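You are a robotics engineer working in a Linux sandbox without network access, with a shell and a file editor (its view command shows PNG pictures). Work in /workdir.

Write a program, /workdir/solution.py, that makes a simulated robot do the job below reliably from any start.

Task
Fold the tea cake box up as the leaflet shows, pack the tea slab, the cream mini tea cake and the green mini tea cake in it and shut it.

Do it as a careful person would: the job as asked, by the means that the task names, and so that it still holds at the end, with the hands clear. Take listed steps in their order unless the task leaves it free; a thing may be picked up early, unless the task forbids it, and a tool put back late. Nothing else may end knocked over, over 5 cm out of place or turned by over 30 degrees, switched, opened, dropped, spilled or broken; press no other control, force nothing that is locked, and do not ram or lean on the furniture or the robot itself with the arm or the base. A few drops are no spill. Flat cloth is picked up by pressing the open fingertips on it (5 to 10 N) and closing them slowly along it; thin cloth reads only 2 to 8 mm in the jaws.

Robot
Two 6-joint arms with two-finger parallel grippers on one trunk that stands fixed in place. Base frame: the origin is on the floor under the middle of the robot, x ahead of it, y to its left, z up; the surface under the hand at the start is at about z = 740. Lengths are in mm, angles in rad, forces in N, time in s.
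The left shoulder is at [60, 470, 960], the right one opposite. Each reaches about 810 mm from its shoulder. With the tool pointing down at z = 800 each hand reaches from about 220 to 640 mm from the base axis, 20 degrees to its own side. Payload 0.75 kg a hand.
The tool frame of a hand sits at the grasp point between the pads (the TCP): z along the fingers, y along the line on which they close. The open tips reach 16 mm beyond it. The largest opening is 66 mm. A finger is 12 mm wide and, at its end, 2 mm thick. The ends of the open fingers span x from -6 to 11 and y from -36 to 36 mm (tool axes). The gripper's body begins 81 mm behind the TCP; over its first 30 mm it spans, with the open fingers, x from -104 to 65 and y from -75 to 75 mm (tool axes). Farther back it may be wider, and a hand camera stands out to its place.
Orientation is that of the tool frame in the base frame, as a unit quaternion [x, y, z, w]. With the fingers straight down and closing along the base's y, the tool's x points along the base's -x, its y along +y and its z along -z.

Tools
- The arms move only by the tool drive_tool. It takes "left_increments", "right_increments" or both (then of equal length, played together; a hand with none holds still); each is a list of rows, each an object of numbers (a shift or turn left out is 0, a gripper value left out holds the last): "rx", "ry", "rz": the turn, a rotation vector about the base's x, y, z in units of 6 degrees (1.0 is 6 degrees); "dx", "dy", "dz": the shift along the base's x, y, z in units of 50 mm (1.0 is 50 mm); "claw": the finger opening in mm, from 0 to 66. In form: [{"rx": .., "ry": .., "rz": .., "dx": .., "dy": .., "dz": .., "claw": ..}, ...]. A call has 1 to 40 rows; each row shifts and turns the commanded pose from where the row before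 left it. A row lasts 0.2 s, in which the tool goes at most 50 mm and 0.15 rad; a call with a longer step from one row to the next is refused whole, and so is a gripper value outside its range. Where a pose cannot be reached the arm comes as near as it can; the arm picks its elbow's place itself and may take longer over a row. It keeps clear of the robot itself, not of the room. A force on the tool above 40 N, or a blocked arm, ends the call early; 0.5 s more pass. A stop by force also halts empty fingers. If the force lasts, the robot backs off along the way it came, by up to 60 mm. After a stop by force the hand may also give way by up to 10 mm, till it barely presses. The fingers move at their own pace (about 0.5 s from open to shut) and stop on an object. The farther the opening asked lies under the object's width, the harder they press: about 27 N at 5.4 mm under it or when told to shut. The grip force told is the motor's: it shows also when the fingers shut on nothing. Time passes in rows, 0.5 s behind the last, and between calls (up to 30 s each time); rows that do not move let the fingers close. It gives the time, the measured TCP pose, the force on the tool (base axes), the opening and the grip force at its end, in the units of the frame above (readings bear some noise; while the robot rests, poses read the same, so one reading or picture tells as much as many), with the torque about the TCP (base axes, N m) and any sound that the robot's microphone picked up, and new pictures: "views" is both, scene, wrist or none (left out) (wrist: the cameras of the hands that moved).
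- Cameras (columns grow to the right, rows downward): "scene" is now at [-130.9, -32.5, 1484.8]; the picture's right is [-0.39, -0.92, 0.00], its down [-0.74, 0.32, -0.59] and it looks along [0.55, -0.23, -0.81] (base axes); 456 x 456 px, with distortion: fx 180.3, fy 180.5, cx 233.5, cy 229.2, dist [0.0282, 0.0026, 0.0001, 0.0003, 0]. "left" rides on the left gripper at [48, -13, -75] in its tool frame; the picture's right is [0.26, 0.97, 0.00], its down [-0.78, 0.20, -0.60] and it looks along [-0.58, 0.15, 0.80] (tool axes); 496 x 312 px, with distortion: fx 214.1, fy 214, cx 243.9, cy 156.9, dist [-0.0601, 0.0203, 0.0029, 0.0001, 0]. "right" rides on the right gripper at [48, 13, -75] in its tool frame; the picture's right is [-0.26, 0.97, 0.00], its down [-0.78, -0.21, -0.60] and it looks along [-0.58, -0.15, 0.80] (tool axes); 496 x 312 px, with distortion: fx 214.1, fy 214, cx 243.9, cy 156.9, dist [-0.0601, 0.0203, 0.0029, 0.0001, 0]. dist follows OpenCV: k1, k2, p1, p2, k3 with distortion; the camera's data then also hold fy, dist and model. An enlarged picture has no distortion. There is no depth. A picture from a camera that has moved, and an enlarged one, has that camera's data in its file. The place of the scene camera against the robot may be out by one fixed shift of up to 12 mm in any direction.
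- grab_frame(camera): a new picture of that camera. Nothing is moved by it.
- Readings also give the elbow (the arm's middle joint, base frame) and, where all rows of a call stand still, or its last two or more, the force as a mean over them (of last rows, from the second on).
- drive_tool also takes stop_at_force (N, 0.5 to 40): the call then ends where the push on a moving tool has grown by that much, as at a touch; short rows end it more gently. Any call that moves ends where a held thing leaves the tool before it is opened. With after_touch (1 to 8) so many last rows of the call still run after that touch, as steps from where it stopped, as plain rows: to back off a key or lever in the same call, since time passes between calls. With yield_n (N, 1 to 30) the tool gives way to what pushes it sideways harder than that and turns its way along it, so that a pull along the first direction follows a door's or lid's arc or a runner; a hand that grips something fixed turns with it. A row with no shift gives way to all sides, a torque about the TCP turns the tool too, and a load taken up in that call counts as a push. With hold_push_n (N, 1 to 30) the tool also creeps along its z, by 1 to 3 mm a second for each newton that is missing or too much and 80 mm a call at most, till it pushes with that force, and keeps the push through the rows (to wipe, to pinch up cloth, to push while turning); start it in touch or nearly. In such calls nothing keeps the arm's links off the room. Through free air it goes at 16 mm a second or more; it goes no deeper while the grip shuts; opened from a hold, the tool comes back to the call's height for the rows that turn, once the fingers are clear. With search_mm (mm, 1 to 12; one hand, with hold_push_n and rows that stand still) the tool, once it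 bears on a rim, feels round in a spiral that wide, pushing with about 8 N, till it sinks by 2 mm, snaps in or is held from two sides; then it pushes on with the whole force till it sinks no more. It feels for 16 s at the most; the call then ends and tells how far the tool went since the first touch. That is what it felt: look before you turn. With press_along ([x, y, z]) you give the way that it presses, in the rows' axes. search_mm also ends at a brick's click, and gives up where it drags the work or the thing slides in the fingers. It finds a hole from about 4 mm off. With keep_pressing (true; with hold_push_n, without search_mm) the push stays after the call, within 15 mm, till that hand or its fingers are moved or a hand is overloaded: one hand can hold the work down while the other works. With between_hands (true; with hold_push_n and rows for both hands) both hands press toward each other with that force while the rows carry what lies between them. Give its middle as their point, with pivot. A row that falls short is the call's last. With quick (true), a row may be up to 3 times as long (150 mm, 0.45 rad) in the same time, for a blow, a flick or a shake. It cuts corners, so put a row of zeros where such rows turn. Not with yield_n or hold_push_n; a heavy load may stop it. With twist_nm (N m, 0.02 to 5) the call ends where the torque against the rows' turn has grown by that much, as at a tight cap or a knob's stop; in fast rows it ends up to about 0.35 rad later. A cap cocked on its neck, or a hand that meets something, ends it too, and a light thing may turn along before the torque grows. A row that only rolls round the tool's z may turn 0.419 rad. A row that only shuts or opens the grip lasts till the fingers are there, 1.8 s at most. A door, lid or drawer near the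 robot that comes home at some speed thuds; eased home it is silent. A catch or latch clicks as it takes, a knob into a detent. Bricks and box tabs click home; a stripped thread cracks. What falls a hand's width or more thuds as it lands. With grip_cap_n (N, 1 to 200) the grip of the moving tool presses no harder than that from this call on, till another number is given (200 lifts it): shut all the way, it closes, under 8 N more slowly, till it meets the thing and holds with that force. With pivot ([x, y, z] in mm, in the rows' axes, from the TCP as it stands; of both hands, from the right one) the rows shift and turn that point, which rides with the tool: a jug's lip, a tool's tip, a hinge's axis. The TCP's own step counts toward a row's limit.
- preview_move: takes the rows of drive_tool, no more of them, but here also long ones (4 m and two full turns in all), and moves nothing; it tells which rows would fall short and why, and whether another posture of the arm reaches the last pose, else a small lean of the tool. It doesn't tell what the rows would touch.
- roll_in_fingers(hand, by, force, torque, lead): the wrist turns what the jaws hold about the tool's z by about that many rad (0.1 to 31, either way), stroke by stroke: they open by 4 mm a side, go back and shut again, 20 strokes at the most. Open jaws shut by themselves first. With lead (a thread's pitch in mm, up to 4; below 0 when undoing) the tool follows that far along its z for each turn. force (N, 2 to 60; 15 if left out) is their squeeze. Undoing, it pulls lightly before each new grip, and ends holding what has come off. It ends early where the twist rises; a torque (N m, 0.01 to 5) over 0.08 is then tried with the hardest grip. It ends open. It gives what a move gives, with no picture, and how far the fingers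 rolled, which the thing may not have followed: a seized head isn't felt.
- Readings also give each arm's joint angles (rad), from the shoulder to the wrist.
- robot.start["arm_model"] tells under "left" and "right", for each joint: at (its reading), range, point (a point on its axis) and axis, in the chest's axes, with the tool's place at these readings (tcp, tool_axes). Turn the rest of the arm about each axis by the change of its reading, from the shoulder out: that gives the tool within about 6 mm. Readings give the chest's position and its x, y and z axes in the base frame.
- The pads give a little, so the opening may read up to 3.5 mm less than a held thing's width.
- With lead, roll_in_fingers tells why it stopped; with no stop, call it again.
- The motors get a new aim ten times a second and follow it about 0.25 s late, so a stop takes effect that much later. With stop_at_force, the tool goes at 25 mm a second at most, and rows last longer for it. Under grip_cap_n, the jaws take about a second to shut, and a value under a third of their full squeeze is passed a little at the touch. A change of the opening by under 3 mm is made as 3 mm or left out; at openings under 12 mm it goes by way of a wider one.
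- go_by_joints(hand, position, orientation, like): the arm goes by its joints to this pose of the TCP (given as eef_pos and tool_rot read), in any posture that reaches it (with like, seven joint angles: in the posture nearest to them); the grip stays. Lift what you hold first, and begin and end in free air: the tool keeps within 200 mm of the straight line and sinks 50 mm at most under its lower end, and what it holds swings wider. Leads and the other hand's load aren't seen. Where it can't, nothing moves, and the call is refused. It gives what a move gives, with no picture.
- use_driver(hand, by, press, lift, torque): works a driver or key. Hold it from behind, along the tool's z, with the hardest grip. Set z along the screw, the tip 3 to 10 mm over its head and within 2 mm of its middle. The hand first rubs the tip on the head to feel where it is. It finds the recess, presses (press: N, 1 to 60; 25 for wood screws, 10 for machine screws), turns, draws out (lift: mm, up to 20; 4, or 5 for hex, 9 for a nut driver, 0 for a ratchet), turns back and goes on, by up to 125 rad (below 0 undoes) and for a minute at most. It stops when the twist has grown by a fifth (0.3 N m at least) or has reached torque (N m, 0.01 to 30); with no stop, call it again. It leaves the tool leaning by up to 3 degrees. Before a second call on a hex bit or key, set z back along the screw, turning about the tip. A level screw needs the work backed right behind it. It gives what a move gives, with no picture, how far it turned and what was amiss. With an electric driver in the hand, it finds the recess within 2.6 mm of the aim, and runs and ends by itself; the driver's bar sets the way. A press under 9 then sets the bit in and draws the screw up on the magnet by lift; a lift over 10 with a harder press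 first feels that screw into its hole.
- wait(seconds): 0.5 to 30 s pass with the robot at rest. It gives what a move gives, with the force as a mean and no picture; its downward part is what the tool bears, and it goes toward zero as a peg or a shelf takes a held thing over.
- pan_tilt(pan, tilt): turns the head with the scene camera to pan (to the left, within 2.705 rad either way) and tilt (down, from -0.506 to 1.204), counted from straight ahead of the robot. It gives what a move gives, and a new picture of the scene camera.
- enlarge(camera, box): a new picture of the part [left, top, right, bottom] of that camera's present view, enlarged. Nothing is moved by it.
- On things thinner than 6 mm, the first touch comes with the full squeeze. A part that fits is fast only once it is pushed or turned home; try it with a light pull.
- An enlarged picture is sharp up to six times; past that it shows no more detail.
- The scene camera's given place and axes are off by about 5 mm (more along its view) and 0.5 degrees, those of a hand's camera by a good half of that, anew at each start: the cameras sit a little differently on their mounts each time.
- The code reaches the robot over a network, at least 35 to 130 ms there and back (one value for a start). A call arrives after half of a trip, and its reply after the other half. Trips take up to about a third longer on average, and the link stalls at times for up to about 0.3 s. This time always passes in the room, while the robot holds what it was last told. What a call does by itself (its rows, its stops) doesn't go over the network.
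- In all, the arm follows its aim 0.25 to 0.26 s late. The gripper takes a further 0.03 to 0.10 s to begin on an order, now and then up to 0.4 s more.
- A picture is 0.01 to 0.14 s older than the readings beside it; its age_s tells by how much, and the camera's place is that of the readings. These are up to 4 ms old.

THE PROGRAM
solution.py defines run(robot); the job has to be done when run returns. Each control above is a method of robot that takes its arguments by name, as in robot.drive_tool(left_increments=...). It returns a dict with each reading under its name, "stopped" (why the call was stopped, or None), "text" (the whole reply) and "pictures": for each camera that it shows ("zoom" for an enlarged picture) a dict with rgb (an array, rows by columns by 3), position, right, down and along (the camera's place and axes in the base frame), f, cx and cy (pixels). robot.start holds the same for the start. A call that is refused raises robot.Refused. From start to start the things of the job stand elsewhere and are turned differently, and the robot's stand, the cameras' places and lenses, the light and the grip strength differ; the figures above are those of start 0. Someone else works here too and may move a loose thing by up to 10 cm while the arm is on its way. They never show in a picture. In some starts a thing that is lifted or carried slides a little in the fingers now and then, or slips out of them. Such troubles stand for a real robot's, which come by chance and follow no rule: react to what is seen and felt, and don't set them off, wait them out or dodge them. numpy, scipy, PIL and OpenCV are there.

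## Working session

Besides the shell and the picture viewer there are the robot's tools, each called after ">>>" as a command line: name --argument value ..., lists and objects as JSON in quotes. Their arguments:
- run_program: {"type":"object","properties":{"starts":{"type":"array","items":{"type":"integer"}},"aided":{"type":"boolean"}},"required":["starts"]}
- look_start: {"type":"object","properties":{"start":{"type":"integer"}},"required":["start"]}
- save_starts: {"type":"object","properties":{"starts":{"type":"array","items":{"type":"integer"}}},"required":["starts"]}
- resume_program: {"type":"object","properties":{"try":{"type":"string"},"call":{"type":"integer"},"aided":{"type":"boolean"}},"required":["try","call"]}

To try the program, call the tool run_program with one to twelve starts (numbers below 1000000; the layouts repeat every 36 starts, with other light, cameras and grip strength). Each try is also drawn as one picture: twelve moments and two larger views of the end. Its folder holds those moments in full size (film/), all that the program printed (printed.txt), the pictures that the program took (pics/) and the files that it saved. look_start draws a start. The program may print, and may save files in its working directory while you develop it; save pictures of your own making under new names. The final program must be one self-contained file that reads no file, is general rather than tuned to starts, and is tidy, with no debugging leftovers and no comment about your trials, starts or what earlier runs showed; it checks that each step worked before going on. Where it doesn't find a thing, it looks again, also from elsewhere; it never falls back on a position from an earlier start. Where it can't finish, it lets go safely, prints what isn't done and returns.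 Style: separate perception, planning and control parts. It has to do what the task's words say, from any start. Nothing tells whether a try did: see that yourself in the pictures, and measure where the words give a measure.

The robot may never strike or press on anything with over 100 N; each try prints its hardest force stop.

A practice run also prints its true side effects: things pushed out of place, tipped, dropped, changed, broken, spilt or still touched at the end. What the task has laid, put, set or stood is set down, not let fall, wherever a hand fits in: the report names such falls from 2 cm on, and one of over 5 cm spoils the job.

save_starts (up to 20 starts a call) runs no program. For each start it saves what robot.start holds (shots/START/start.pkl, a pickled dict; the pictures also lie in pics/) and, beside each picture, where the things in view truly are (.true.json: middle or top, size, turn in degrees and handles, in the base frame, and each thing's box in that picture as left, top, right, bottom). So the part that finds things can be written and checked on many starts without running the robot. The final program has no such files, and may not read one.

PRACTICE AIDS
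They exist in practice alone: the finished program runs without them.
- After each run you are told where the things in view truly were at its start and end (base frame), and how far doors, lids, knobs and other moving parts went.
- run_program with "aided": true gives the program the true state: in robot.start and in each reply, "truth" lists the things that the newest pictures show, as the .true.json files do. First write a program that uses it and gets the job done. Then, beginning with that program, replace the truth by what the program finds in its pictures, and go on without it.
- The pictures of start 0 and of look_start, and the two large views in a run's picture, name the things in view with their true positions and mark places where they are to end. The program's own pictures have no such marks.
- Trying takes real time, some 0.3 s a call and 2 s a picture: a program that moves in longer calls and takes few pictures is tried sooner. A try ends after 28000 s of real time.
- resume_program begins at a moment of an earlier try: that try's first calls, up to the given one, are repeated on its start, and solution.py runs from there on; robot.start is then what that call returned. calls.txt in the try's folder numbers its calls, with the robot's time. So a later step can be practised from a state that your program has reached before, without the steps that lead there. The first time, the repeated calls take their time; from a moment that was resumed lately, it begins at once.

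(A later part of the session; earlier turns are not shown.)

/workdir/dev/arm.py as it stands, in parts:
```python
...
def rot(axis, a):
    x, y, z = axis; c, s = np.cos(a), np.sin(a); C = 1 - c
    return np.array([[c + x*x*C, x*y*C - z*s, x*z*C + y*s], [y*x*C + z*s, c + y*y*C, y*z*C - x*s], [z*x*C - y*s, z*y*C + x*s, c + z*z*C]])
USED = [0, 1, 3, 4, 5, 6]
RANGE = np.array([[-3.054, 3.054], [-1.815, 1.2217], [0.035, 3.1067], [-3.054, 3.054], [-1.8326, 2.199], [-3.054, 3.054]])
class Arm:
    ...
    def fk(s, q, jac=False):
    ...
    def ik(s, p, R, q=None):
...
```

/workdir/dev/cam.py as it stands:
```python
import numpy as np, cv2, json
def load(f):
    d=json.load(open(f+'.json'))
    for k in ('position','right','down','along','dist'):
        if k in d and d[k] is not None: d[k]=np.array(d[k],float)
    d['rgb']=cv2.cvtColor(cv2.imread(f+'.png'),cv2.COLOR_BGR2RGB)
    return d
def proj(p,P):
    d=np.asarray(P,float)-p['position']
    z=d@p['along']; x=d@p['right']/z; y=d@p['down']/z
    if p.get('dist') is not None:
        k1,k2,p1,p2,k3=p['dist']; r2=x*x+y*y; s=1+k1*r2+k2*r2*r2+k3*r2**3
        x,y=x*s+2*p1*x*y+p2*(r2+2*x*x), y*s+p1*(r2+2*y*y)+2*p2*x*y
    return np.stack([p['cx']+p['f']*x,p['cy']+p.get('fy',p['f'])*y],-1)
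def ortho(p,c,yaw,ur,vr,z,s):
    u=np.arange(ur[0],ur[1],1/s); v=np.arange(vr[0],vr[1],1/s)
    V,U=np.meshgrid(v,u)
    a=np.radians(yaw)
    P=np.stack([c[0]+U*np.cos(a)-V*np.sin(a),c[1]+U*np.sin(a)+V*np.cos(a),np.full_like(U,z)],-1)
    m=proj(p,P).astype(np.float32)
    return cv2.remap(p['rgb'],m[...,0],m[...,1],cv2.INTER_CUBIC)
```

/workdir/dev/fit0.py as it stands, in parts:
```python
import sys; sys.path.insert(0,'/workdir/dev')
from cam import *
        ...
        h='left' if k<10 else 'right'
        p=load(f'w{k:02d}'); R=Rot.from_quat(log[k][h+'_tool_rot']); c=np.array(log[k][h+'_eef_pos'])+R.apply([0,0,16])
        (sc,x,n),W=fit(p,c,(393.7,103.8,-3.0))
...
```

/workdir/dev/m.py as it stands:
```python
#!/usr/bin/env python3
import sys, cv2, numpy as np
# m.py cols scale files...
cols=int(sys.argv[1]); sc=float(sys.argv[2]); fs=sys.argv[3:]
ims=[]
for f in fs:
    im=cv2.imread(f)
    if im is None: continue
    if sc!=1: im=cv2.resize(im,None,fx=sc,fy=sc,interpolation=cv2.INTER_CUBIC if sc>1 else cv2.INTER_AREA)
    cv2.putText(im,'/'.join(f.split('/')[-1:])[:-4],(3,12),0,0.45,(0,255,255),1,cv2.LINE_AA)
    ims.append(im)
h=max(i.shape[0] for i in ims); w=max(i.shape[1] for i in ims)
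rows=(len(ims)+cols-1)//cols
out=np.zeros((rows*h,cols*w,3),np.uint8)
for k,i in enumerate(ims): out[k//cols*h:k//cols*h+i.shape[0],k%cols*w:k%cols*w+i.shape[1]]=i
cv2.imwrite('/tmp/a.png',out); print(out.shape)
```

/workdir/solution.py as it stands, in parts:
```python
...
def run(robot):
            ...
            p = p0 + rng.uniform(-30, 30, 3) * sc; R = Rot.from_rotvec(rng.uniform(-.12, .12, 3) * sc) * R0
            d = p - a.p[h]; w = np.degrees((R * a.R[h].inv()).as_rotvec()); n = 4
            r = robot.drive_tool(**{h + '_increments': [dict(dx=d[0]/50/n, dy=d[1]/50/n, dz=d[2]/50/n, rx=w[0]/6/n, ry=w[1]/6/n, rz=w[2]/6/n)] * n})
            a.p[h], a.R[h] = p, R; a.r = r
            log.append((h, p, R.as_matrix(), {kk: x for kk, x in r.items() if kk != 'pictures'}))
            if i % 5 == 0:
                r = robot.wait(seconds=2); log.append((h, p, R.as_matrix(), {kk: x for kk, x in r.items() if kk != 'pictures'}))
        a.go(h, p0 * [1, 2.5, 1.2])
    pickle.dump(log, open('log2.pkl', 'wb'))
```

View /tmp/a.png

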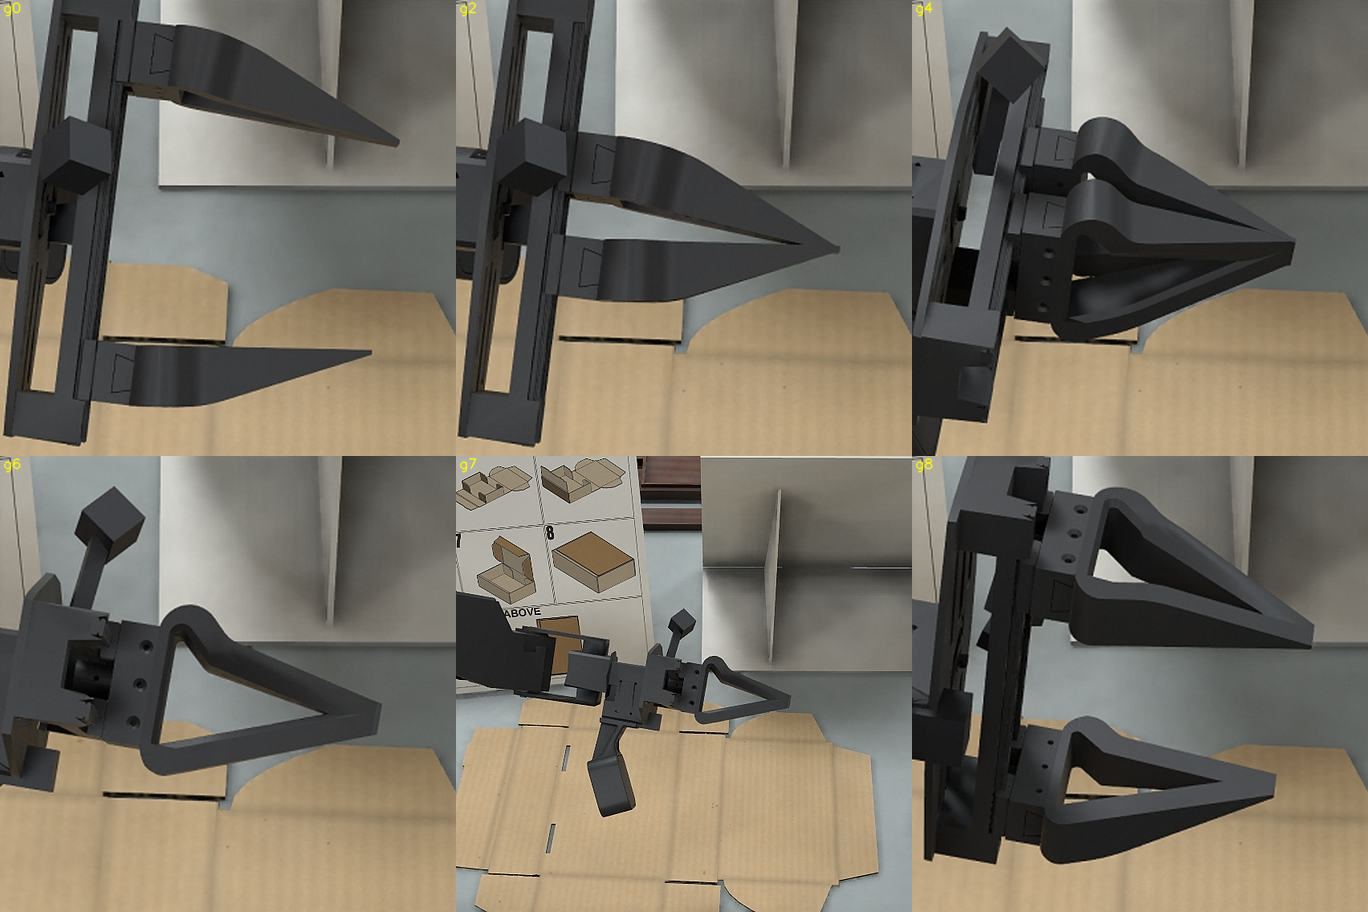

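```bash
cd /workdir/runs/006_start5; python3 - <<'EOF'
import sys; sys.path.insert(0,'/workdir/dev')
from cam import *
from arm import *
import pickle
np.set_printoptions(precision=2,suppress=True,linewidth=170)
log=pickle.load(open('log.pkl','rb'))
def view(k,ax,zr,wr,s):
    p=load(f'g{k}'); R=Rot.from_quat(log[k]['left_tool_rot']).as_matrix(); c=np.array(log[k]['left_eef_pos'])
    Z,W=np.meshgrid(np.arange(*zr,1/s),np.arange(*wr,1/s))
    m=proj(p,c+Z[...,None]*R[:,2]+W[...,None]*R[:,ax]).astype(np.float32)
    o=cv2.remap(p['rgb'],m[...,0],m[...,1],cv2.INTER_CUBIC)[...,::-1].copy()
    o=(255*(o/255.)**.6).astype(np.uint8)
    st=10 if s>3 else 20
    for z in range(zr[0],zr[1],st): cv2.line(o,(int((z-zr[0])*s),0),(int((z-zr[0])*s),2000),(0,160,0)); cv2.putText(o,str(z),(int((z-zr[0])*s),10),0,.35,(0,0,255))
    for w in range(wr[0],wr[1],st): cv2.line(o,(0,int((w-wr[0])*s)),(2000,int((w-wr[0])*s)),(0,160,0)); cv2.putText(o,str(w),(0,int((w-wr[0])*s)),0,.35,(0,0,255))
    cv2.imwrite(f'/tmp/v{k}.png',o)
view(2,1,(-110,30),(-50,50),5); view(6,0,(-110,30),(-40,60),5); view(3,1,(-240,40),(-100,100),2.5); view(7,0,(-240,40),(-120,80),2.5)
print(log[0]['left_opening'],log[2]['left_opening'])
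log=pickle.load(open('log2.pkl','rb'))
for h in ('left','right'):
    a=Arm(h); prev=None; E=[];T=[];D=[]
    for hh,p,R,r in log:
        if hh!=h: continue
        qc,_=a.ik(p,R); qm,_=a.ik(np.array(r[h+'_eef_pos']),Rot.from_quat(r[h+'_tool_rot']).as_matrix())
        J=a.fk(qm,True)[2]; tau=J.T@np.r_[np.array(r[h+'_force'])/1000,r[h+'_torque']]
        if prev is not None:
            E.append(qc-qm);T.append(tau);D.append(qm-prev[1])
            if len(E) in range(4,14) or len(E) in range(28,38): print('dcmd',np.round(1000*(qc-prev[0])).astype(int),'dq',np.round(1000*(qm-prev[1])).astype(int),'err',np.round(1000*(qc-qm)).astype(int),'tau',tau)
        prev=(qc,qm)
    E=np.array(E);T=np.array(T);D=np.array(D)
    for j in range(6):
        k=np.polyfit(E[:,j],T[:,j],1); print(h,j,'tau=k*e+b',k,'res',np.std(T[:,j]-np.polyval(k,E[:,j])).round(2),'err+',(1000*np.median(E[D[:,j]>.004,j])).round(1),(1000*np.std(E[D[:,j]>.004,j])).round(1),'err-',(1000*np.median(E[D[:,j]<-.004,j])).round(1),(1000*np.std(E[D[:,j]<-.004,j])).round(1))
EOF
/workdir/dev/m.py 2 1 /tmp/v[2637].png
```

```text
66.0 0.0
dcmd [   8  -28  245  222 -194 -275] dq [   6  -11  233  222 -190 -281] err [ 16 -10   4  -9 -33  11] tau [-0.85  0.23 -1.6   0.27 -0.95  0.03]
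dcmd [  49  -69 -223 -541  222  581] dq [  50  -71 -201 -517  202  565] err [ 15  -8 -18 -33 -12  26] tau [-0.31  1.92  1.27 -0.4   0.01 -0.03]
dcmd [ -30  104   58  179 -137 -305] dq [ -17   83   36  169 -121 -291] err [  2  13   3 -23 -29  12] tau [ 0.31 -1.01 -1.18  0.3  -0.22  0.01]
dcmd [0 0 0 0 0 0] dq [ 0  1  2  1 -1  1] err [  2  12   1 -24 -27  11] tau [ 0.05 -0.5  -0.52  0.08 -0.07 -0.02]
dcmd [ -82 -167  115   95   83 -113] dq [ -79 -142  101   79   81  -97] err [ -1 -13  15  -8 -24  -5] tau [-0.1  -0.37 -2.43  0.52 -1.23 -0.01]
dcmd [ 140   92  -64 -222 -176  307] dq [ 127   61  -33 -191 -180  270] err [ 12  18 -16 -38 -20  31] tau [-0.07 -0.08  1.44 -0.24  0.83 -0.04]
dcmd [-134  -76   93  287  236 -386] dq [-123  -51   72  260  239 -348] err [  1  -6   6 -12 -23  -7] tau [-0.09  0.38 -1.34  0.37 -0.9   0.07]
dcmd [ 151   78 -105 -231 -178  239] dq [ 138   61  -95 -211 -164  208] err [ 15  11  -4 -31 -38  25] tau [-0.01  0.12  1.66 -0.3   0.91 -0.03]
dcmd [ -12   27   71  163 -137  -40] dq [  -1   23   62  148 -146  -28] err [  4  14   5 -17 -29  13] tau [ 0.01 -0.97 -0.84  0.14 -0.1  -0.  ]
dcmd [0 0 0 0 0 0] dq [ 0  1  6  8 -8 -3] err [  3  14  -1 -24 -21  16] tau [ 0.17 -1.23 -1.34  0.25 -0.2  -0.  ]
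dcmd [  2   7 -35 -36  36  17] dq [ -3   0 -29 -36  36  18] err [  6   7 -14 -23 -22  18] tau [ 0.45  0.82  1.93 -0.31  0.8  -0.  ]
dcmd [ 12 -29  78  11 -85   5] dq [  5 -15  62   8 -81   2] err [ 13  -8   3 -20 -26  21] tau [-0.8   0.32 -1.63  0.01 -1.06 -0.09]
dcmd [ 24  -3   8  19 -19  -7] dq [ 21  -3   9  27 -20  -9] err [ 16  -8   2 -28 -25  22] tau [-0.71  0.08 -1.52  0.12 -0.89 -0.01]
dcmd [0 0 0 0 0 0] dq [ 1 -1  2  1 -1 -1] err [ 16  -7  -1 -29 -24  23] tau [-0.76  0.27 -1.38  0.09 -0.91 -0.  ]
dcmd [-30  13 -58  22  61 -36] dq [-18  -1 -43  12  59 -20] err [  4   7 -16 -18 -22   8] tau [ 0.85  0.78  1.72 -0.15  0.79  0.05]
dcmd [ -6 -37  62  -4 -33   6] dq [ -8 -17  39   4 -26 -12] err [  6 -13   7 -27 -29  26] tau [-0.22  0.45 -1.59  0.34 -0.91  0.04]
dcmd [ 15  47 -69 -83  35  52] dq [  5  20 -44 -77  28  52] err [ 15  14 -19 -32 -21  27] tau [ 0.21  0.57  2.14 -0.37  0.96 -0.02]
dcmd [-15 -10  -2  -1  32  41] dq [-3  2 -7 -4 29 38] err [  4   2 -14 -30 -18  30] tau [ 0.84  0.72  1.62 -0.18  0.77 -0.05]
dcmd [ 10  30 -10  41 -16 -67] dq [  0  21 -12  28  -5 -48] err [ 14  10 -12 -18 -29  11] tau [ 0.64 -0.02  1.46 -0.17  0.83  0.01]
dcmd [0 0 0 0 0 0] dq [ 0  2 -4 -2  2  1] err [ 13   9  -8 -15 -31   9] tau [ 0.58 -0.29  1.43 -0.14  0.93  0.03]
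left 0 tau=k*e+b [-48.29   0.39] res 0.43 err+ 15.1 1.6 err- 3.1 2.6
left 1 tau=k*e+b [-30.97   0.26] res 0.53 err+ 12.9 2.9 err- -8.0 3.1
left 2 tau=k*e+b [-134.36   -0.63] res 0.62 err+ 4.7 3.2 err- -15.7 4.3
left 3 tau=k*e+b [11.14  0.23] res 0.24 err+ -18.5 6.3 err- -30.7 5.7
left 4 tau=k*e+b [57.54  1.41] res 0.75 err+ -21.5 4.2 err- -28.6 3.7
left 5 tau=k*e+b [-1.52  0.02] res 0.04 err+ 24.0 6.9 err- 11.6 8.3
dcmd [ 30  35  49 -91  55 155] dq [ 31  34  28 -96  53 157] err [  9  15  -4 -11   3  16] tau [-0.06 -0.66 -0.44 -0.07 -0.09 -0.06]
dcmd [ -21   11   45  219 -157 -233] dq [ -10   12   47  213 -152 -219] err [-1 14 -5 -6 -2  2] tau [ 0.16 -0.58 -0.64  0.11 -0.17  0.03]
dcmd [ -17   72 -116  -74   55   27] dq [-20  76 -99 -64  49  12] err [  2  11 -22 -16   4  17] tau [ 0.26  0.39  2.2   0.02  1.35 -0.01]
dcmd [0 0 0 0 0 0] dq [ 0  1 -2 -8  0  7] err [  1  10 -20  -9   4  10] tau [-0.41  0.22  1.34 -0.16  0.9  -0.04]
dcmd [ 110 -110  -22 -151  128  284] dq [ 106  -88  -20 -154  122  285] err [  5 -12 -23  -5  10   9] tau [-0.1   1.25  0.79  0.02 -0.01 -0.02]
dcmd [-80  94 -71  67 102 -82] dq [-73  64 -65  62 102 -69] err [ -2  18 -30  -1  11  -3] tau [0.16 0.36 1.97 0.1  1.23 0.09]
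dcmd [ 50 -37  70 102 -69  54] dq [ 42  -5  42 102 -57  45] err [  7 -15  -2   0  -2   6] tau [ 0.01  0.4  -1.2  -0.09 -1.1  -0.07]
dcmd [ -69  -34  147  -68 -232 -100] dq [ -59  -38  150  -63 -233  -90] err [ -4 -10  -5  -5  -1  -5] tau [ 0.34  0.15 -2.    0.25 -1.37  0.07]
dcmd [  29   21 -110 -166  163  -25] dq [  19   -1  -95 -163  156  -28] err [  6  12 -20  -8   6  -2] tau [-0.4   0.64  2.17  0.06  1.24  0.07]
dcmd [0 0 0 0 0 0] dq [ 1  1 -3 -2  2 -1] err [  5  11 -18  -6   4  -1] tau [-0.27  0.25  1.71  0.16  1.06  0.12]
dcmd [  4  28 -85  20  99  11] dq [  5   2 -64  24  96   3] err [  6  13 -19  -5   3   9] tau [-0.26  0.46  2.1  -0.16  1.27 -0.01]
dcmd [-10  24 -32  -8 -15   7] dq [ -2  26 -34  -5 -10   7] err [ -2  11 -17  -8  -2   9] tau [ 0.21  0.61  2.13  0.05  1.29 -0.01]
dcmd [ 11 -17  29 -37  16  18] dq [  0   0  14 -35   6  13] err [  9  -6  -2 -11   7  15] tau [-0.6  -0.18 -1.61 -0.21 -1.11 -0.04]
dcmd [0 0 0 0 0 0] dq [ 1  0  0 -3  4  5] err [ 7 -6 -2 -7  4  9] tau [-0.09 -0.27 -1.48 -0.02 -0.96 -0.04]
dcmd [  4  22   0  14 -48  -8] dq [  4   5   2  10 -39   1] err [ 7 11 -4 -3 -6  0] tau [-0.56 -0.49 -0.46 -0.26 -0.06  0.01]
dcmd [ -4 -16  -8  -3  30  18] dq [ 0  0  0  1 19  5] err [  4  -5 -12  -7   5  12] tau [-0.17  0.43 -0.38 -0.11 -0.48 -0.08]
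dcmd [ 10  11 -16   9  41 -17] dq [ 5 -1 -5  6 40 -7] err [  9   7 -23  -5   6   2] tau [0.07 0.7  1.38 0.02 0.61 0.03]
dcmd [  4  -6  21 -21 -58  46] dq [  5   1   2 -18 -52  36] err [ 8  0 -4 -7  1 11] tau [-0.39 -0.49 -1.35 -0.11 -0.7  -0.03]
dcmd [ -8  11 -31  11  37 -38] dq [  1   1 -11   5  30 -22] err [ -1  11 -24  -2   8  -5] tau [0.24 0.89 2.5  0.14 1.35 0.06]
dcmd [0 0 0 0 0 0] dq [-1 -1 -3  2  3 -6] err [  0  11 -21  -4   5   1] tau [0.34 0.53 1.92 0.19 1.11 0.06]
right 0 tau=k*e+b [-36.53   0.03] res 0.21 err+ 6.9 1.7 err- -2.8 1.7
right 1 tau=k*e+b [6.97 0.22] res 0.57 err+ 14.0 2.9 err- -10.8 2.9
right 2 tau=k*e+b [-163.56   -2.  ] res 0.8 err+ -3.1 2.9 err- -23.0 4.5
right 3 tau=k*e+b [8.1  0.02] res 0.11 err+ -2.2 1.9 err- -7.7 3.6
right 4 tau=k*e+b [114.71  -0.33] res 0.95 err+ 6.3 3.8 err- -0.4 3.4
right 5 tau=k*e+b [-5.87  0.03] res 0.04 err+ 10.1 3.7 err- 0.2 3.4
(1000, 1400, 3)
```

View /tmp/a.png

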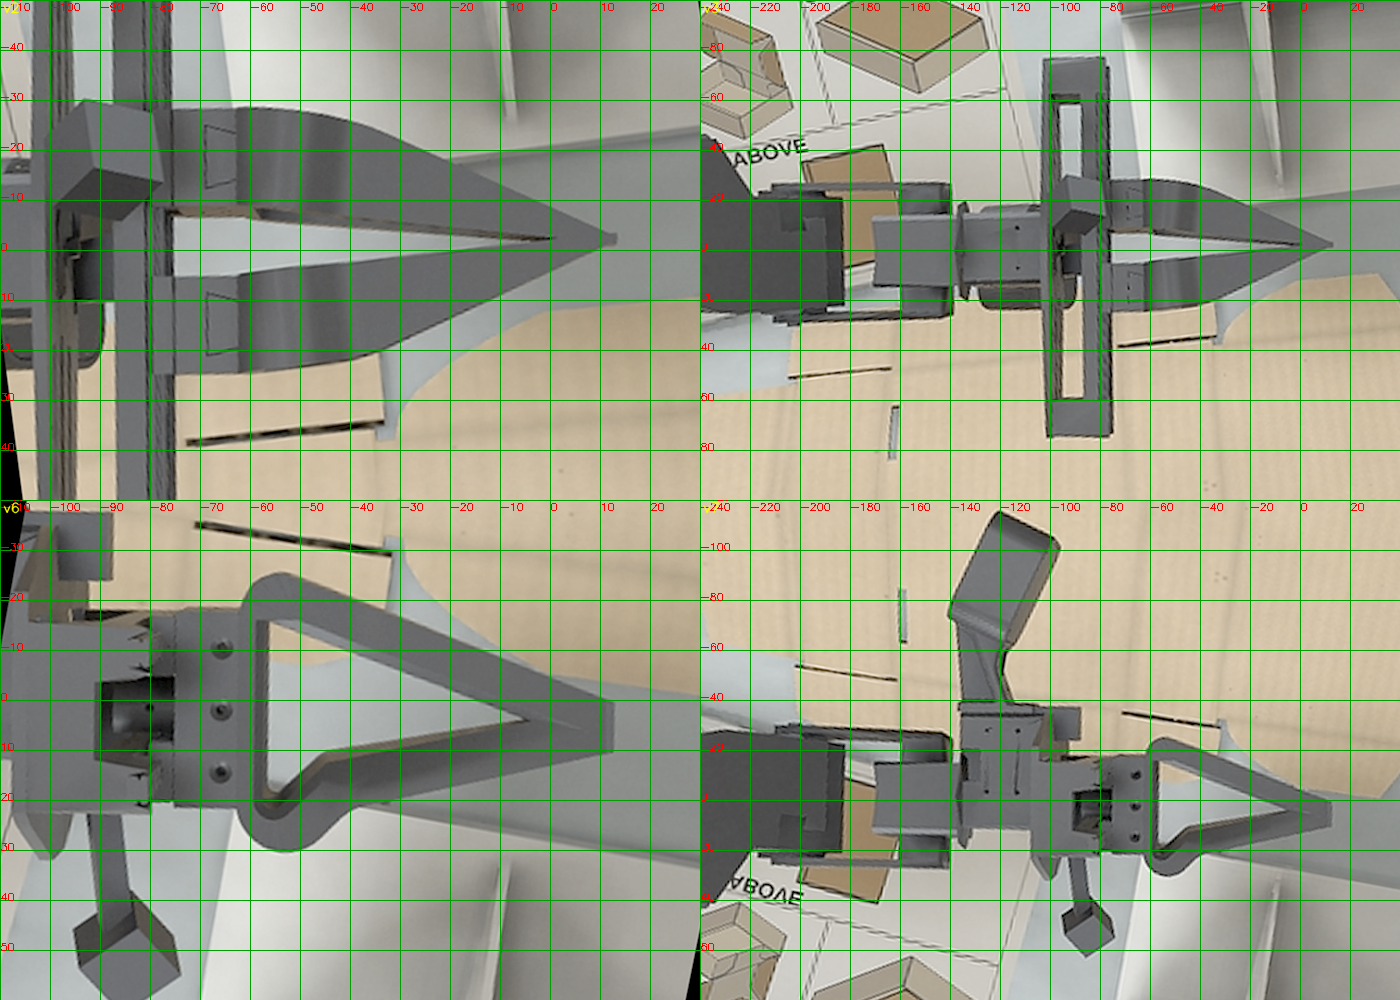

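```bash
cd /workdir
cat > dev/ctl.py <<'EOF'
import cv2, json, pickle
def save(name, pic):
    cv2.imwrite(name + '.png', cv2.cvtColor(pic['rgb'], cv2.COLOR_RGB2BGR))
    json.dump({k: (v.tolist() if hasattr(v, 'tolist') else v) for k, v in pic.items() if k != 'rgb'}, open(name + '.json', 'w'))
def proj(pic, P):
    d = np.array(P) - pic['position']
    x, y, z = d @ pic['right'], d @ pic['down'], d @ pic['along']
    return pic['cx'] + pic['f'] * x / z, pic['cy'] + pic['f'] * y / z
np.set_printoptions(precision=1, suppress=True, linewidth=170)
DOWN = np.diag([-1., 1, -1])
def E(*a):
    R = DOWN
    for ax, d in a: R = Rot.from_euler(ax, d, degrees=True).as_matrix() @ R
    return R
DB = np.array([5.5, 11.5, 10, 4, 3.5, 5.5]) / 1000
KP = np.array([60, 200, 150, 70, 37, 10.])
class Hand:
    def __init__(s, h, r):
        s.h = h; s.k = Arm(h); s.off = np.zeros(6); s.sync(r); s.bias = np.zeros(6); s.claw = r[h + '_opening']
    def meas(s, r):
        return s.k.ik(np.array(r[s.h + '_eef_pos']), Rot.from_quat(r[s.h + '_tool_rot']).as_matrix(), np.array(r[s.h + '_joint angles'])[USED])[0]
    def sync(s, r):
        s.q = s.meas(r); s.qs = s.q.copy(); s.lean = np.zeros(6); s.f = np.zeros(3); s.bias = np.zeros(6)
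    def pose(s): return s.k.fk(s.q + s.off)
    def ik(s, p, R):
        q, short = s.k.ik(np.array(p, float), R, s.q + s.off)
        assert short == 0 and (q > RANGE[:, 0]).all() and (q < RANGE[:, 1]).all(), (s.h, p, q, short)
        return q - s.off
    def row(s, q, f=None, claw=None):
        if f is not None: s.f = np.array(f, float)
        s.lean = np.clip(s.lean + (q - s.q) / .002, -1, 1); s.q = q
        J = s.k.fk(q, True)[2]
        qs = q + s.bias + DB * s.lean + J[:3].T @ s.f / 1000 / KP
        p0, R0 = s.k.fk(s.qs); p1, R1 = s.k.fk(qs); s.qs = qs
        d = (p1 - p0) / 50; w = np.degrees(Rot.from_matrix(R1 @ R0.T).as_rotvec()) / 6
        row = dict(dx=d[0], dy=d[1], dz=d[2], rx=w[0], ry=w[1], rz=w[2])
        if claw is not None: row['claw'] = claw; s.claw = claw
        return row
class Bot:
    def __init__(s, robot):
        s.robot = robot; s.r = robot.start; s.L = Hand('left', s.r); s.R = Hand('right', s.r); s.log = []; s.n = 0; s.pic = s.r['pictures'].get('scene')
    def send(s, H, rows, **kw):
        for i in range(0, len(rows), 40):
            s.r = r = s.robot.drive_tool(**{H.h + '_increments': rows[i:i + 40]}, **kw)
            bad = [v for k, v in r.items() if 'reach' in k or 'sound' in k]
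            if r['stopped'] or bad: print('!!', r['stopped'], bad)
            if r['stopped'] or any('reach' in k for k in r): H.sync(r); break
        s.log.append(dict(h=H.h, q=H.q, qs=H.qs, qm=H.meas(r), lean=H.lean, f=H.f, r={k: v for k, v in r.items() if k != 'pictures'}))
        return r
    def report(s, H, tag=''):
        pm = H.k.fk(H.meas(s.r) + H.off)[0]
        print(tag, H.h[0], H.pose()[0], 'err', pm - H.pose()[0], 'F', s.r[H.h + '_force'], s.angles())
    def angles(s):
        o = ''
        for t in s.r.get('truth') or []:
            if t['name'] == 'tea cake box': o += f" box{t['centre']}{t['yaw']},{t['tilt']}"
            if abs(t.get('now', 0)) > .5: o += f" {t['name'][13:]}={t['now']}"
        return o
    def jgo(s, H, p, R, claw=None, settle=1):
        q0, q1 = H.q, H.ik(p, R)
        T = [H.k.fk(q0 + (q1 - q0) * t) for t in np.linspace(0, 1, 11)]
        n = int(10 * max(max(np.linalg.norm(a[0] - b[0]) / 30, Rot.from_matrix(a[1] @ b[1].T).magnitude() / .1) for a, b in zip(T, T[1:]))) + 2
        s.send(H, [H.row(q0 + (q1 - q0) * i / n, (0, 0, 0), claw) for i in range(1, n + 1)])
        s.settle(H, settle)
    def settle(s, H, n=1):
        for _ in range(n):
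            qm = H.meas(s.r); q = H.q
            H.bias = H.bias + (q - qm) * .8; H.q = q - (q - qm) * (abs(q - qm) > .002)
            s.send(H, [H.row(q)] + [H.row(q)])
    def path(s, H, poses, f=None, claw=None):
        return s.send(H, [H.row(H.ik(p, R), f[i] if f is not None and np.ndim(f) == 2 else f, claw) for i, (p, R) in enumerate(poses)])
    def line(s, H, p, R=None, step=10, f=None, claw=None):
        p0, R0 = H.pose(); R = R0 if R is None else R; w = Rot.from_matrix(R @ R0.T).as_rotvec(); p = np.array(p, float)
        n = int(max(np.linalg.norm(p - p0) / step, np.linalg.norm(w) / .08)) + 1
        return s.path(H, [(p0 + (p - p0) * i / n, Rot.from_rotvec(w * i / n).as_matrix() @ R0) for i in range(1, n + 1)], f, claw)
    def zoom(s, P, w=35):
        u, v = proj(s.pic, P)
        r = s.robot.enlarge(camera='scene', box=[int(u - w), int(v - w), int(u + w), int(v + w)]); save(f'z{s.n:02d}', r['pictures']['zoom']); s.n += 1
        s.r = dict(s.r, truth=r.get('truth'))
    def wrist(s, H):
        r = s.robot.grab_frame(camera=H.h); save(f'z{s.n:02d}', r['pictures'][H.h]); s.n += 1
        s.r = dict(s.r, truth=r.get('truth'))
    def dump(s): pickle.dump(s.log, open('log.pkl', 'wb'))
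EOF
cat > dev/e1.py <<'EOF'
def run(robot):
    b = Bot(robot); L, R = b.L, b.R
    for x, z in ((200, 900), (200, 780), (150, 830), (230, 780)):
        p = np.array(robot.start['left_eef_pos']); d = (np.array([x, 100, z]) - p) / 50
        print(x, z, robot.preview_move(left_increments=[dict(dx=d[0], dy=d[1]), dict(dz=d[2])])['text'][:300])
    b.pic = robot.pan_tilt(pan=0.15, tilt=0.95)['pictures']['scene']
    c = np.array([393.7, 103.8, 740]); Rb = rot((0, 0, 1), np.radians(-3))
    W = lambda *p: c + Rb @ p
    Rh = Rb @ E(('z', 90), ('x', 40))
    tip = np.array([2.5, 0, 16])
    b.jgo(R, W(0, -20, 40) - Rh @ tip, Rh, claw=66, settle=2); b.report(R)
    b.line(R, W(0, -20, 2) - Rh @ tip, step=5); b.report(R)
    for f in (4, 8, 12):
        b.line(R, R.pose()[0], f=(0, 0, -f)); b.report(R, f'press {f}'); print((1000 * (R.qs - R.meas(b.r) - R.bias)))
    Rh = Rb @ E(('z', -90), ('y', 8), ('x', -15))
    s = np.sign(Rh[0, 1]); tip = np.array([2.5, 31.5 * s, 16])
    b.jgo(L, W(155, 20, 100) - Rh @ tip, Rh, claw=66, settle=0)
    b.jgo(L, W(157, 20, 15) - Rh @ tip, Rh, claw=66, settle=2); b.report(L)
    b.line(L, W(157, 20, 0) - Rh @ tip, step=3, f=(0, 0, -2)); b.report(L, 'down'); b.wrist(L)
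    b.line(L, W(147, 20, 0) - Rh @ tip, step=2, f=(-4, 0, -2)); b.report(L, 'in'); b.wrist(L); b.zoom(W(100, 0, 20))
    def arc(a0, a1, r, f):
        A = np.radians(np.arange(a0 + 2.5, a1 + .1, 2.5))
        b.path(L, [(W(96.5 + r * np.cos(a), 20, r * np.sin(a)) - Rh @ tip, Rh) for a in A], [(-f * np.cos(a), 0, -f * np.sin(a)) for a in A])
    for a in range(0, 60, 15):
        arc(a, a + 15, 50.5, 4); b.report(L, f'arc {a + 15}'); b.wrist(L); print(b.angles())
    b.zoom(W(100, 0, 20))
    b.line(L, W(165, 20, 40) - Rh @ tip, step=5, f=(0, 0, 0)); b.report(L, 'free'); b.wrist(L); print(b.angles())
    for i in range(3): b.r = robot.wait(seconds=3); print(b.angles())
    b.dump()
EOF
cat dev/arm.py dev/ctl.py dev/e1.py > solution.py
```

```text
(no output)
```

>>> run_program --starts '[5]' --aided true

```text
start 5: the program ran to its end; ended at 46 s after 35 calls; force stops 0; side effects: cake box is still touched; picture: runs/007_start5/film.png
truly, at the start (base frame, mm): tea cake box middle [394.0, 104.0, 741.0], turned 177.0 degrees; tea slab middle [381.0, -268.0, 750.0], turned 155.0 degrees; tea cake box inside top [393.0, 102.0, 743.0], turned 177.0 degrees; mini tea cake middle [490.0, -294.0, 750.0], turned -36.0 degrees; mini tea cake middle [350.0, -437.0, 750.0], turned 154.0 degrees; tea cake box back wall middle [389.0, 12.0, 741.0], turned to -0.0 degrees (shut 90.0, open 0.0); tea cake box right back ear middle [268.0, 19.0, 741.0], turned to 0.0 degrees (shut 90.0, open 0.0); tea cake box right side middle [272.0, 110.0, 741.0], turned to 0.0 degrees (shut 90.0, open 0.0); tea cake box lid middle [385.0, -74.0, 741.0], turned to -0.0 degrees (shut 90.0, open 0.0); tea cake box right lid wing middle [274.0, -71.0, 741.0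], turned to 0.0 degrees (shut 90.0, open 0.0); tea cake box front wall middle [398.0, 196.0, 741.0], turned to -0.0 degrees (shut 90.0, open 0.0); tea cake box right front ear middle [277.0, 202.0, 741.0], turned to -0.0 degrees (shut 90.0, open 0.0); tea cake box left back ear middle [510.0, 7.0, 741.0], turned to 0.0 degrees (shut 90.0, open 0.0); tea cake box left side middle [515.0, 98.0, 741.0], turned to 0.0 degrees (shut 90.0, open 0.0); tea cake box wall top middle [400.0, 224.0, 741.0], turned to -0.0 degrees (shut 90.0, open 0.0); tea cake box left lid wing middle [495.0, -83.0, 741.0], turned to 0.0 degrees (shut 90.0, open 0.0)
truly, at the end (base frame, mm): tea cake box middle [390.0, 107.0, 741.0], turned 179.0 degrees; tea slab middle [381.0, -268.0, 750.0], turned 155.0 degrees; tea cake box inside top [390.0, 105.0, 743.0], turned 179.0 degrees; mini tea cake middle [490.0, -294.0, 750.0], turned -36.0 degrees; mini tea cake middle [350.0, -437.0, 750.0], turned 154.0 degrees; tea cake box left side middle [511.0, 104.0, 741.0], turned to 0.1 degrees (shut 90.0, open 0.0); tea cake box back wall middle [388.0, 15.0, 741.0], turned to 0.1 degrees (shut 90.0, open 0.0); tea cake box left front ear middle [513.0, 197.0, 742.0], turned to -0.0 degrees (shut 90.0, open 0.0); tea cake box front wall middle [392.0, 199.0, 742.0], turned to -0.0 degrees (shut 90.0, open 0.0); tea cake box right side middle [268.0, 110.0, 742.0], turned to 0.1 degrees (shut 90.0, open 0.0); tea cake box left back ear middle [509.0, 13.0, 742.0], turned to 0.1 degrees (shut 90.0, open 0.0); tea cake box right back ear middle [266.0, 19.0, 742.0], turned to 0.1 degrees (shut 90.0, open 0.0); tea cake box wall top middle [393.0, 227.0, 742.0], turned to -0.0 degrees (shut 90.0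, open 0.0); tea cake box lid middle [385.0, -71.0, 742.0], turned to -0.1 degrees (shut 90.0, open 0.0); tea cake box right front ear middle [270.0, 202.0, 742.0], turned to -0.0 degrees (shut 90.0, open 0.0); tea cake box inner wall middle [393.0, 255.0, 742.0], turned to -0.0 degrees (shut 90.0, open 0.0)
truly, parts that move: tea cake box back wall turns from 90 (shut) to 0 (open) degrees: -0 at the start, -0 to 0.1 on the way, 0.1 at the end; tea cake box right back ear turns from 90 (shut) to 0 (open) degrees: 0 at the start, 0 to 0.1 on the way, 0.1 at the end; tea cake box right side turns from 90 (shut) to 0 (open) degrees: 0 at the start, 0 to 0.1 on the way, 0.1 at the end; tea cake box lid turns from 90 (shut) to 0 (open) degrees: -0 at the start, -0.1 to -0 on the way, -0.1 at the end; tea cake box right lid wing turns from 90 (shut) to 0 (open) degrees: 0 at the start, 0 to 0 on the way, 0 at the end; tea cake box front wall turns from 90 (shut) to 0 (open) degrees: -0 at the start, -0 to -0 on the way, -0 at the end; tea cake box right front ear turns from 90 (shut) to 0 (open) degrees: -0 at the start, -0 to -0 on the way, -0 at the end; tea cake box left back ear turns from 90 (shut) to 0 (open) degrees: 0 at the start, 0 to 0.1 on the way, 0.1 at the end
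200 900 every row is in reach
200 780 left hand would fall short: row 2 (row 2: the arm would meet the robot's body; short by 4.0 mm and 0.0 rad; no clear posture reaches the last pose from here; it does with the tool turned by [-0.192, 0.192, 0.0] rad about the base axes)
150 830 left hand would fall short: row 2 (row 2: the arm would meet the robot's body; short by 13.0 mm and 0.0 rad; no clear posture reaches the last pose from here)
230 780 every row is in reach
 r [392.2  75.5 793.9] err [ 1.3 -0.1 -1.6] F [2.3, 2.0, -3.6]  box[394.0, 104.0, 741.0]177.0,0
 r [392.2  75.5 755.9] err [1.3 0.7 6.4] F [-5.6, -6.0, 5.5]  box[394.0, 105.0, 741.0]177.0,0
press 4 r [392.2  75.5 755.9] err [1.5 1.5 6.1] F [-2.9, -3.7, 9.7]  box[394.0, 106.0, 741.0]177.0,0
[  6.3  34.3  -4.  -12.1   4.9   9.8]
press 8 r [392.2  75.5 755.9] err [1.6 1.6 5.6] F [-0.8, -2.8, 14.3]  box[395.0, 106.0, 741.0]177.0,0
[  6.2  46.2   4.  -21.5  12.7  23.7]
press 12 r [392.2  75.5 755.9] err [1.6 1.6 5.6] F [3.2, 2.0, 16.9]  box[395.0, 106.0, 741.0]177.0,0
[  6.8  57.7  16.9 -20.2  11.9  22.7]
 l [522.8 119.9 775.2] err [-0.1  0.3 -1.6] F [10.8, -6.9, -3.4]  box[395.0, 106.0, 741.0]177.0,0
down l [522.8 119.9 760.2] err [-2.5  2.3  1.6] F [-10.5, 6.3, 8.4]  box[395.0, 106.0, 741.0]177.0,0
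in l [512.8 120.4 760.2] err [-2.2  1.6  1.4] F [15.6, -6.5, -1.6]  box[394.0, 106.0, 741.0]177.0,0
arc 15 l [511.  120.5 773.3] err [-4.3  4.2 -3. ] F [16.4, -6.4, -4.0]  box[391.0, 107.0, 741.0]178.0,0 left side=9.8
 box[391.0, 107.0, 741.0]178.0,0 left side=9.8
arc 30 l [506.  120.8 785.4] err [-18.   -5.6  -7.5] F [6.9, -4.7, -3.0]  box[390.0, 107.0, 741.0]179.0,0
 box[390.0, 107.0, 741.0]179.0,0
arc 45 l [498.  121.2 795.9] err [-13.9  -3.   -7. ] F [9.6, -6.5, -3.0]  box[390.0, 107.0, 741.0]179.0,0
 box[390.0, 107.0, 741.0]179.0,0
arc 60 l [487.6 121.7 803.9] err [-11.2   0.9  -8. ] F [9.5, -6.3, -2.1]  box[390.0, 107.0, 741.0]179.0,0
 box[390.0, 107.0, 741.0]179.0,0
free l [530.7 119.5 800.2] err [-0.3  0.3  3.1] F [-11.7, 6.7, 0.7]  box[390.0, 107.0, 741.0]179.0,0
 box[390.0, 107.0, 741.0]179.0,0
 box[390.0, 107.0, 741.0]179.0,0
 box[390.0, 107.0, 741.0]179.0,0
 box[390.0, 107.0, 741.0]179.0,0
```

```bash
cd /workdir/runs/007_start5; /workdir/dev/m.py 3 0.9 z0[0-4].png z07.png
```

```text
(820, 1338, 3)
```

View /tmp/a.png

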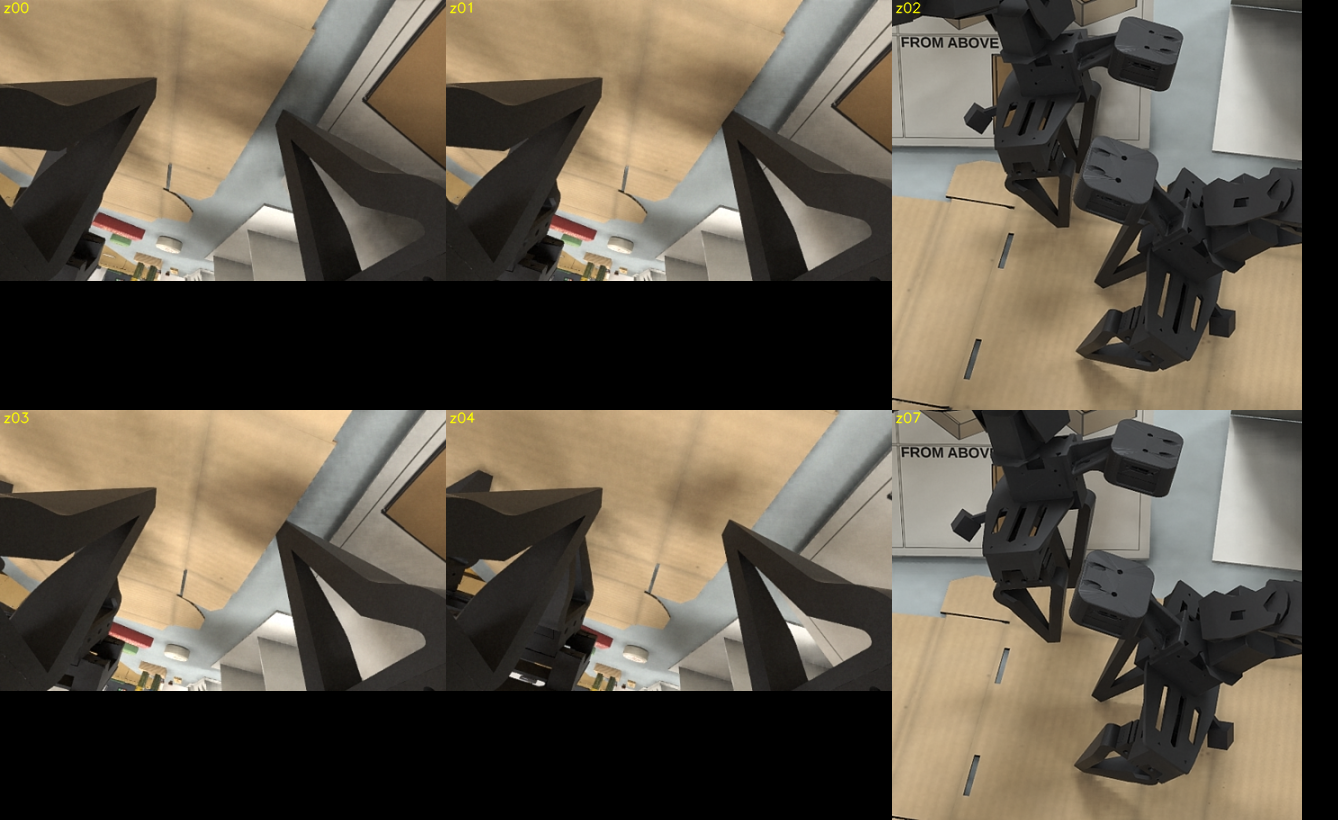

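```bash
cd /workdir; cat > dev/e2.py <<'EOF'
def run(robot):
    b = Bot(robot); L, R = b.L, b.R
    b.pic = robot.pan_tilt(pan=0.15, tilt=0.95)['pictures']['scene']
    c = np.array([393.7, 103.8, 740]); Rb = rot((0, 0, 1), np.radians(-3))
    W = lambda *p: c + Rb @ p
    Rh = Rb @ E(('z', 90), ('x', 30))
    tip = np.array([2.5, 0, 16])
    b.jgo(R, W(0, -20, 40) - Rh @ tip, Rh, claw=66, settle=1)
    b.line(R, W(0, -20, 4) - Rh @ tip, step=5)
    b.line(R, R.pose()[0], f=(0, 0, -10)); b.line(R, R.pose()[0], f=(0, 0, -22)); b.report(R)
    b0 = R.bias.copy()
    for j, d in ((0, 25), (1, 15), (2, 20), (3, 30), (4, 40), (5, 50)):
        o = []
        for sg in (1, -1, 0):
            R.bias = b0.copy(); R.bias[j] += sg * d / 1000
            r = b.send(R, [R.row(R.q) for _ in range(5)]); qm = R.meas(r); J = R.k.fk(qm, True)[2]
            o.append((1000 * (R.qs - qm), np.linalg.solve(J[:3, :3].T, J[:3, :3].T @ r['right_force']), J[:3].T @ r['right_force'] / 1000, J[3:].T @ r['right_torque']))
        print(j, 'de', o[0][0] - o[1][0], 'dF', o[0][1] - o[1][1], 'JF*10', 10 * (o[0][2] - o[1][2]), 'JT*10', 10 * (o[0][3] - o[1][3]))
    b.report(R)
    Rh = Rb @ E(('z', -90), ('y', 10), ('x', -5))
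    s = np.sign(Rh[0, 1]); tip = np.array([2.5, 31.5 * s, 16])
    b.jgo(L, W(157, 20, 100) - Rh @ tip, Rh, claw=66, settle=0); b.wrist(L)
    for F in (7, 12):
        t = [t for t in b.r['truth'] if t['name'] == 'tea cake box'][0]; c = np.array([*t['centre'][:2], 740]); Rb = rot((0, 0, 1), np.radians(t['yaw'] - 180))
        b.line(L, W(157, 10, 15) - Rh @ tip, step=15); b.settle(L, 1)
        b.line(L, W(157, 10, 0) - Rh @ tip, step=3, f=(0, 0, -2))
        b.line(L, W(148, 10, 0) - Rh @ tip, step=2, f=(0, 0, -2)); b.line(L, W(148, 10, 0) - Rh @ tip, f=(-F, 0, -2)); b.report(L, 'in')
        def arc(a0, a1, r, f):
            A = np.radians(np.arange(a0 + 2.5, a1 + .1, 2.5))
            b.path(L, [(W(96.5 + r * np.cos(a), 10, r * np.sin(a)) - Rh @ tip, Rh) for a in A], [(-f * np.cos(a), 0, -f * np.sin(a)) for a in A])
        for a in range(0, 60, 10):
            arc(a, a + 10, 51.5, F); b.report(L, f'arc {a + 10}')
            if a and 'side' not in b.angles(): break
        b.wrist(L)
        b.line(L, L.pose()[0], f=(0, 0, 0)); b.report(L, 'unload')
        b.line(L, W(165, 10, 40) - Rh @ tip, step=5); b.report(L, 'free'); b.wrist(L); print(b.angles())
        if 'side' in b.angles(): break
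    for i in range(3): b.r = robot.wait(seconds=3); print(b.angles())
    b.dump()
EOF
cat dev/arm.py dev/ctl.py dev/e2.py > solution.py
```

```text
(no output)
```

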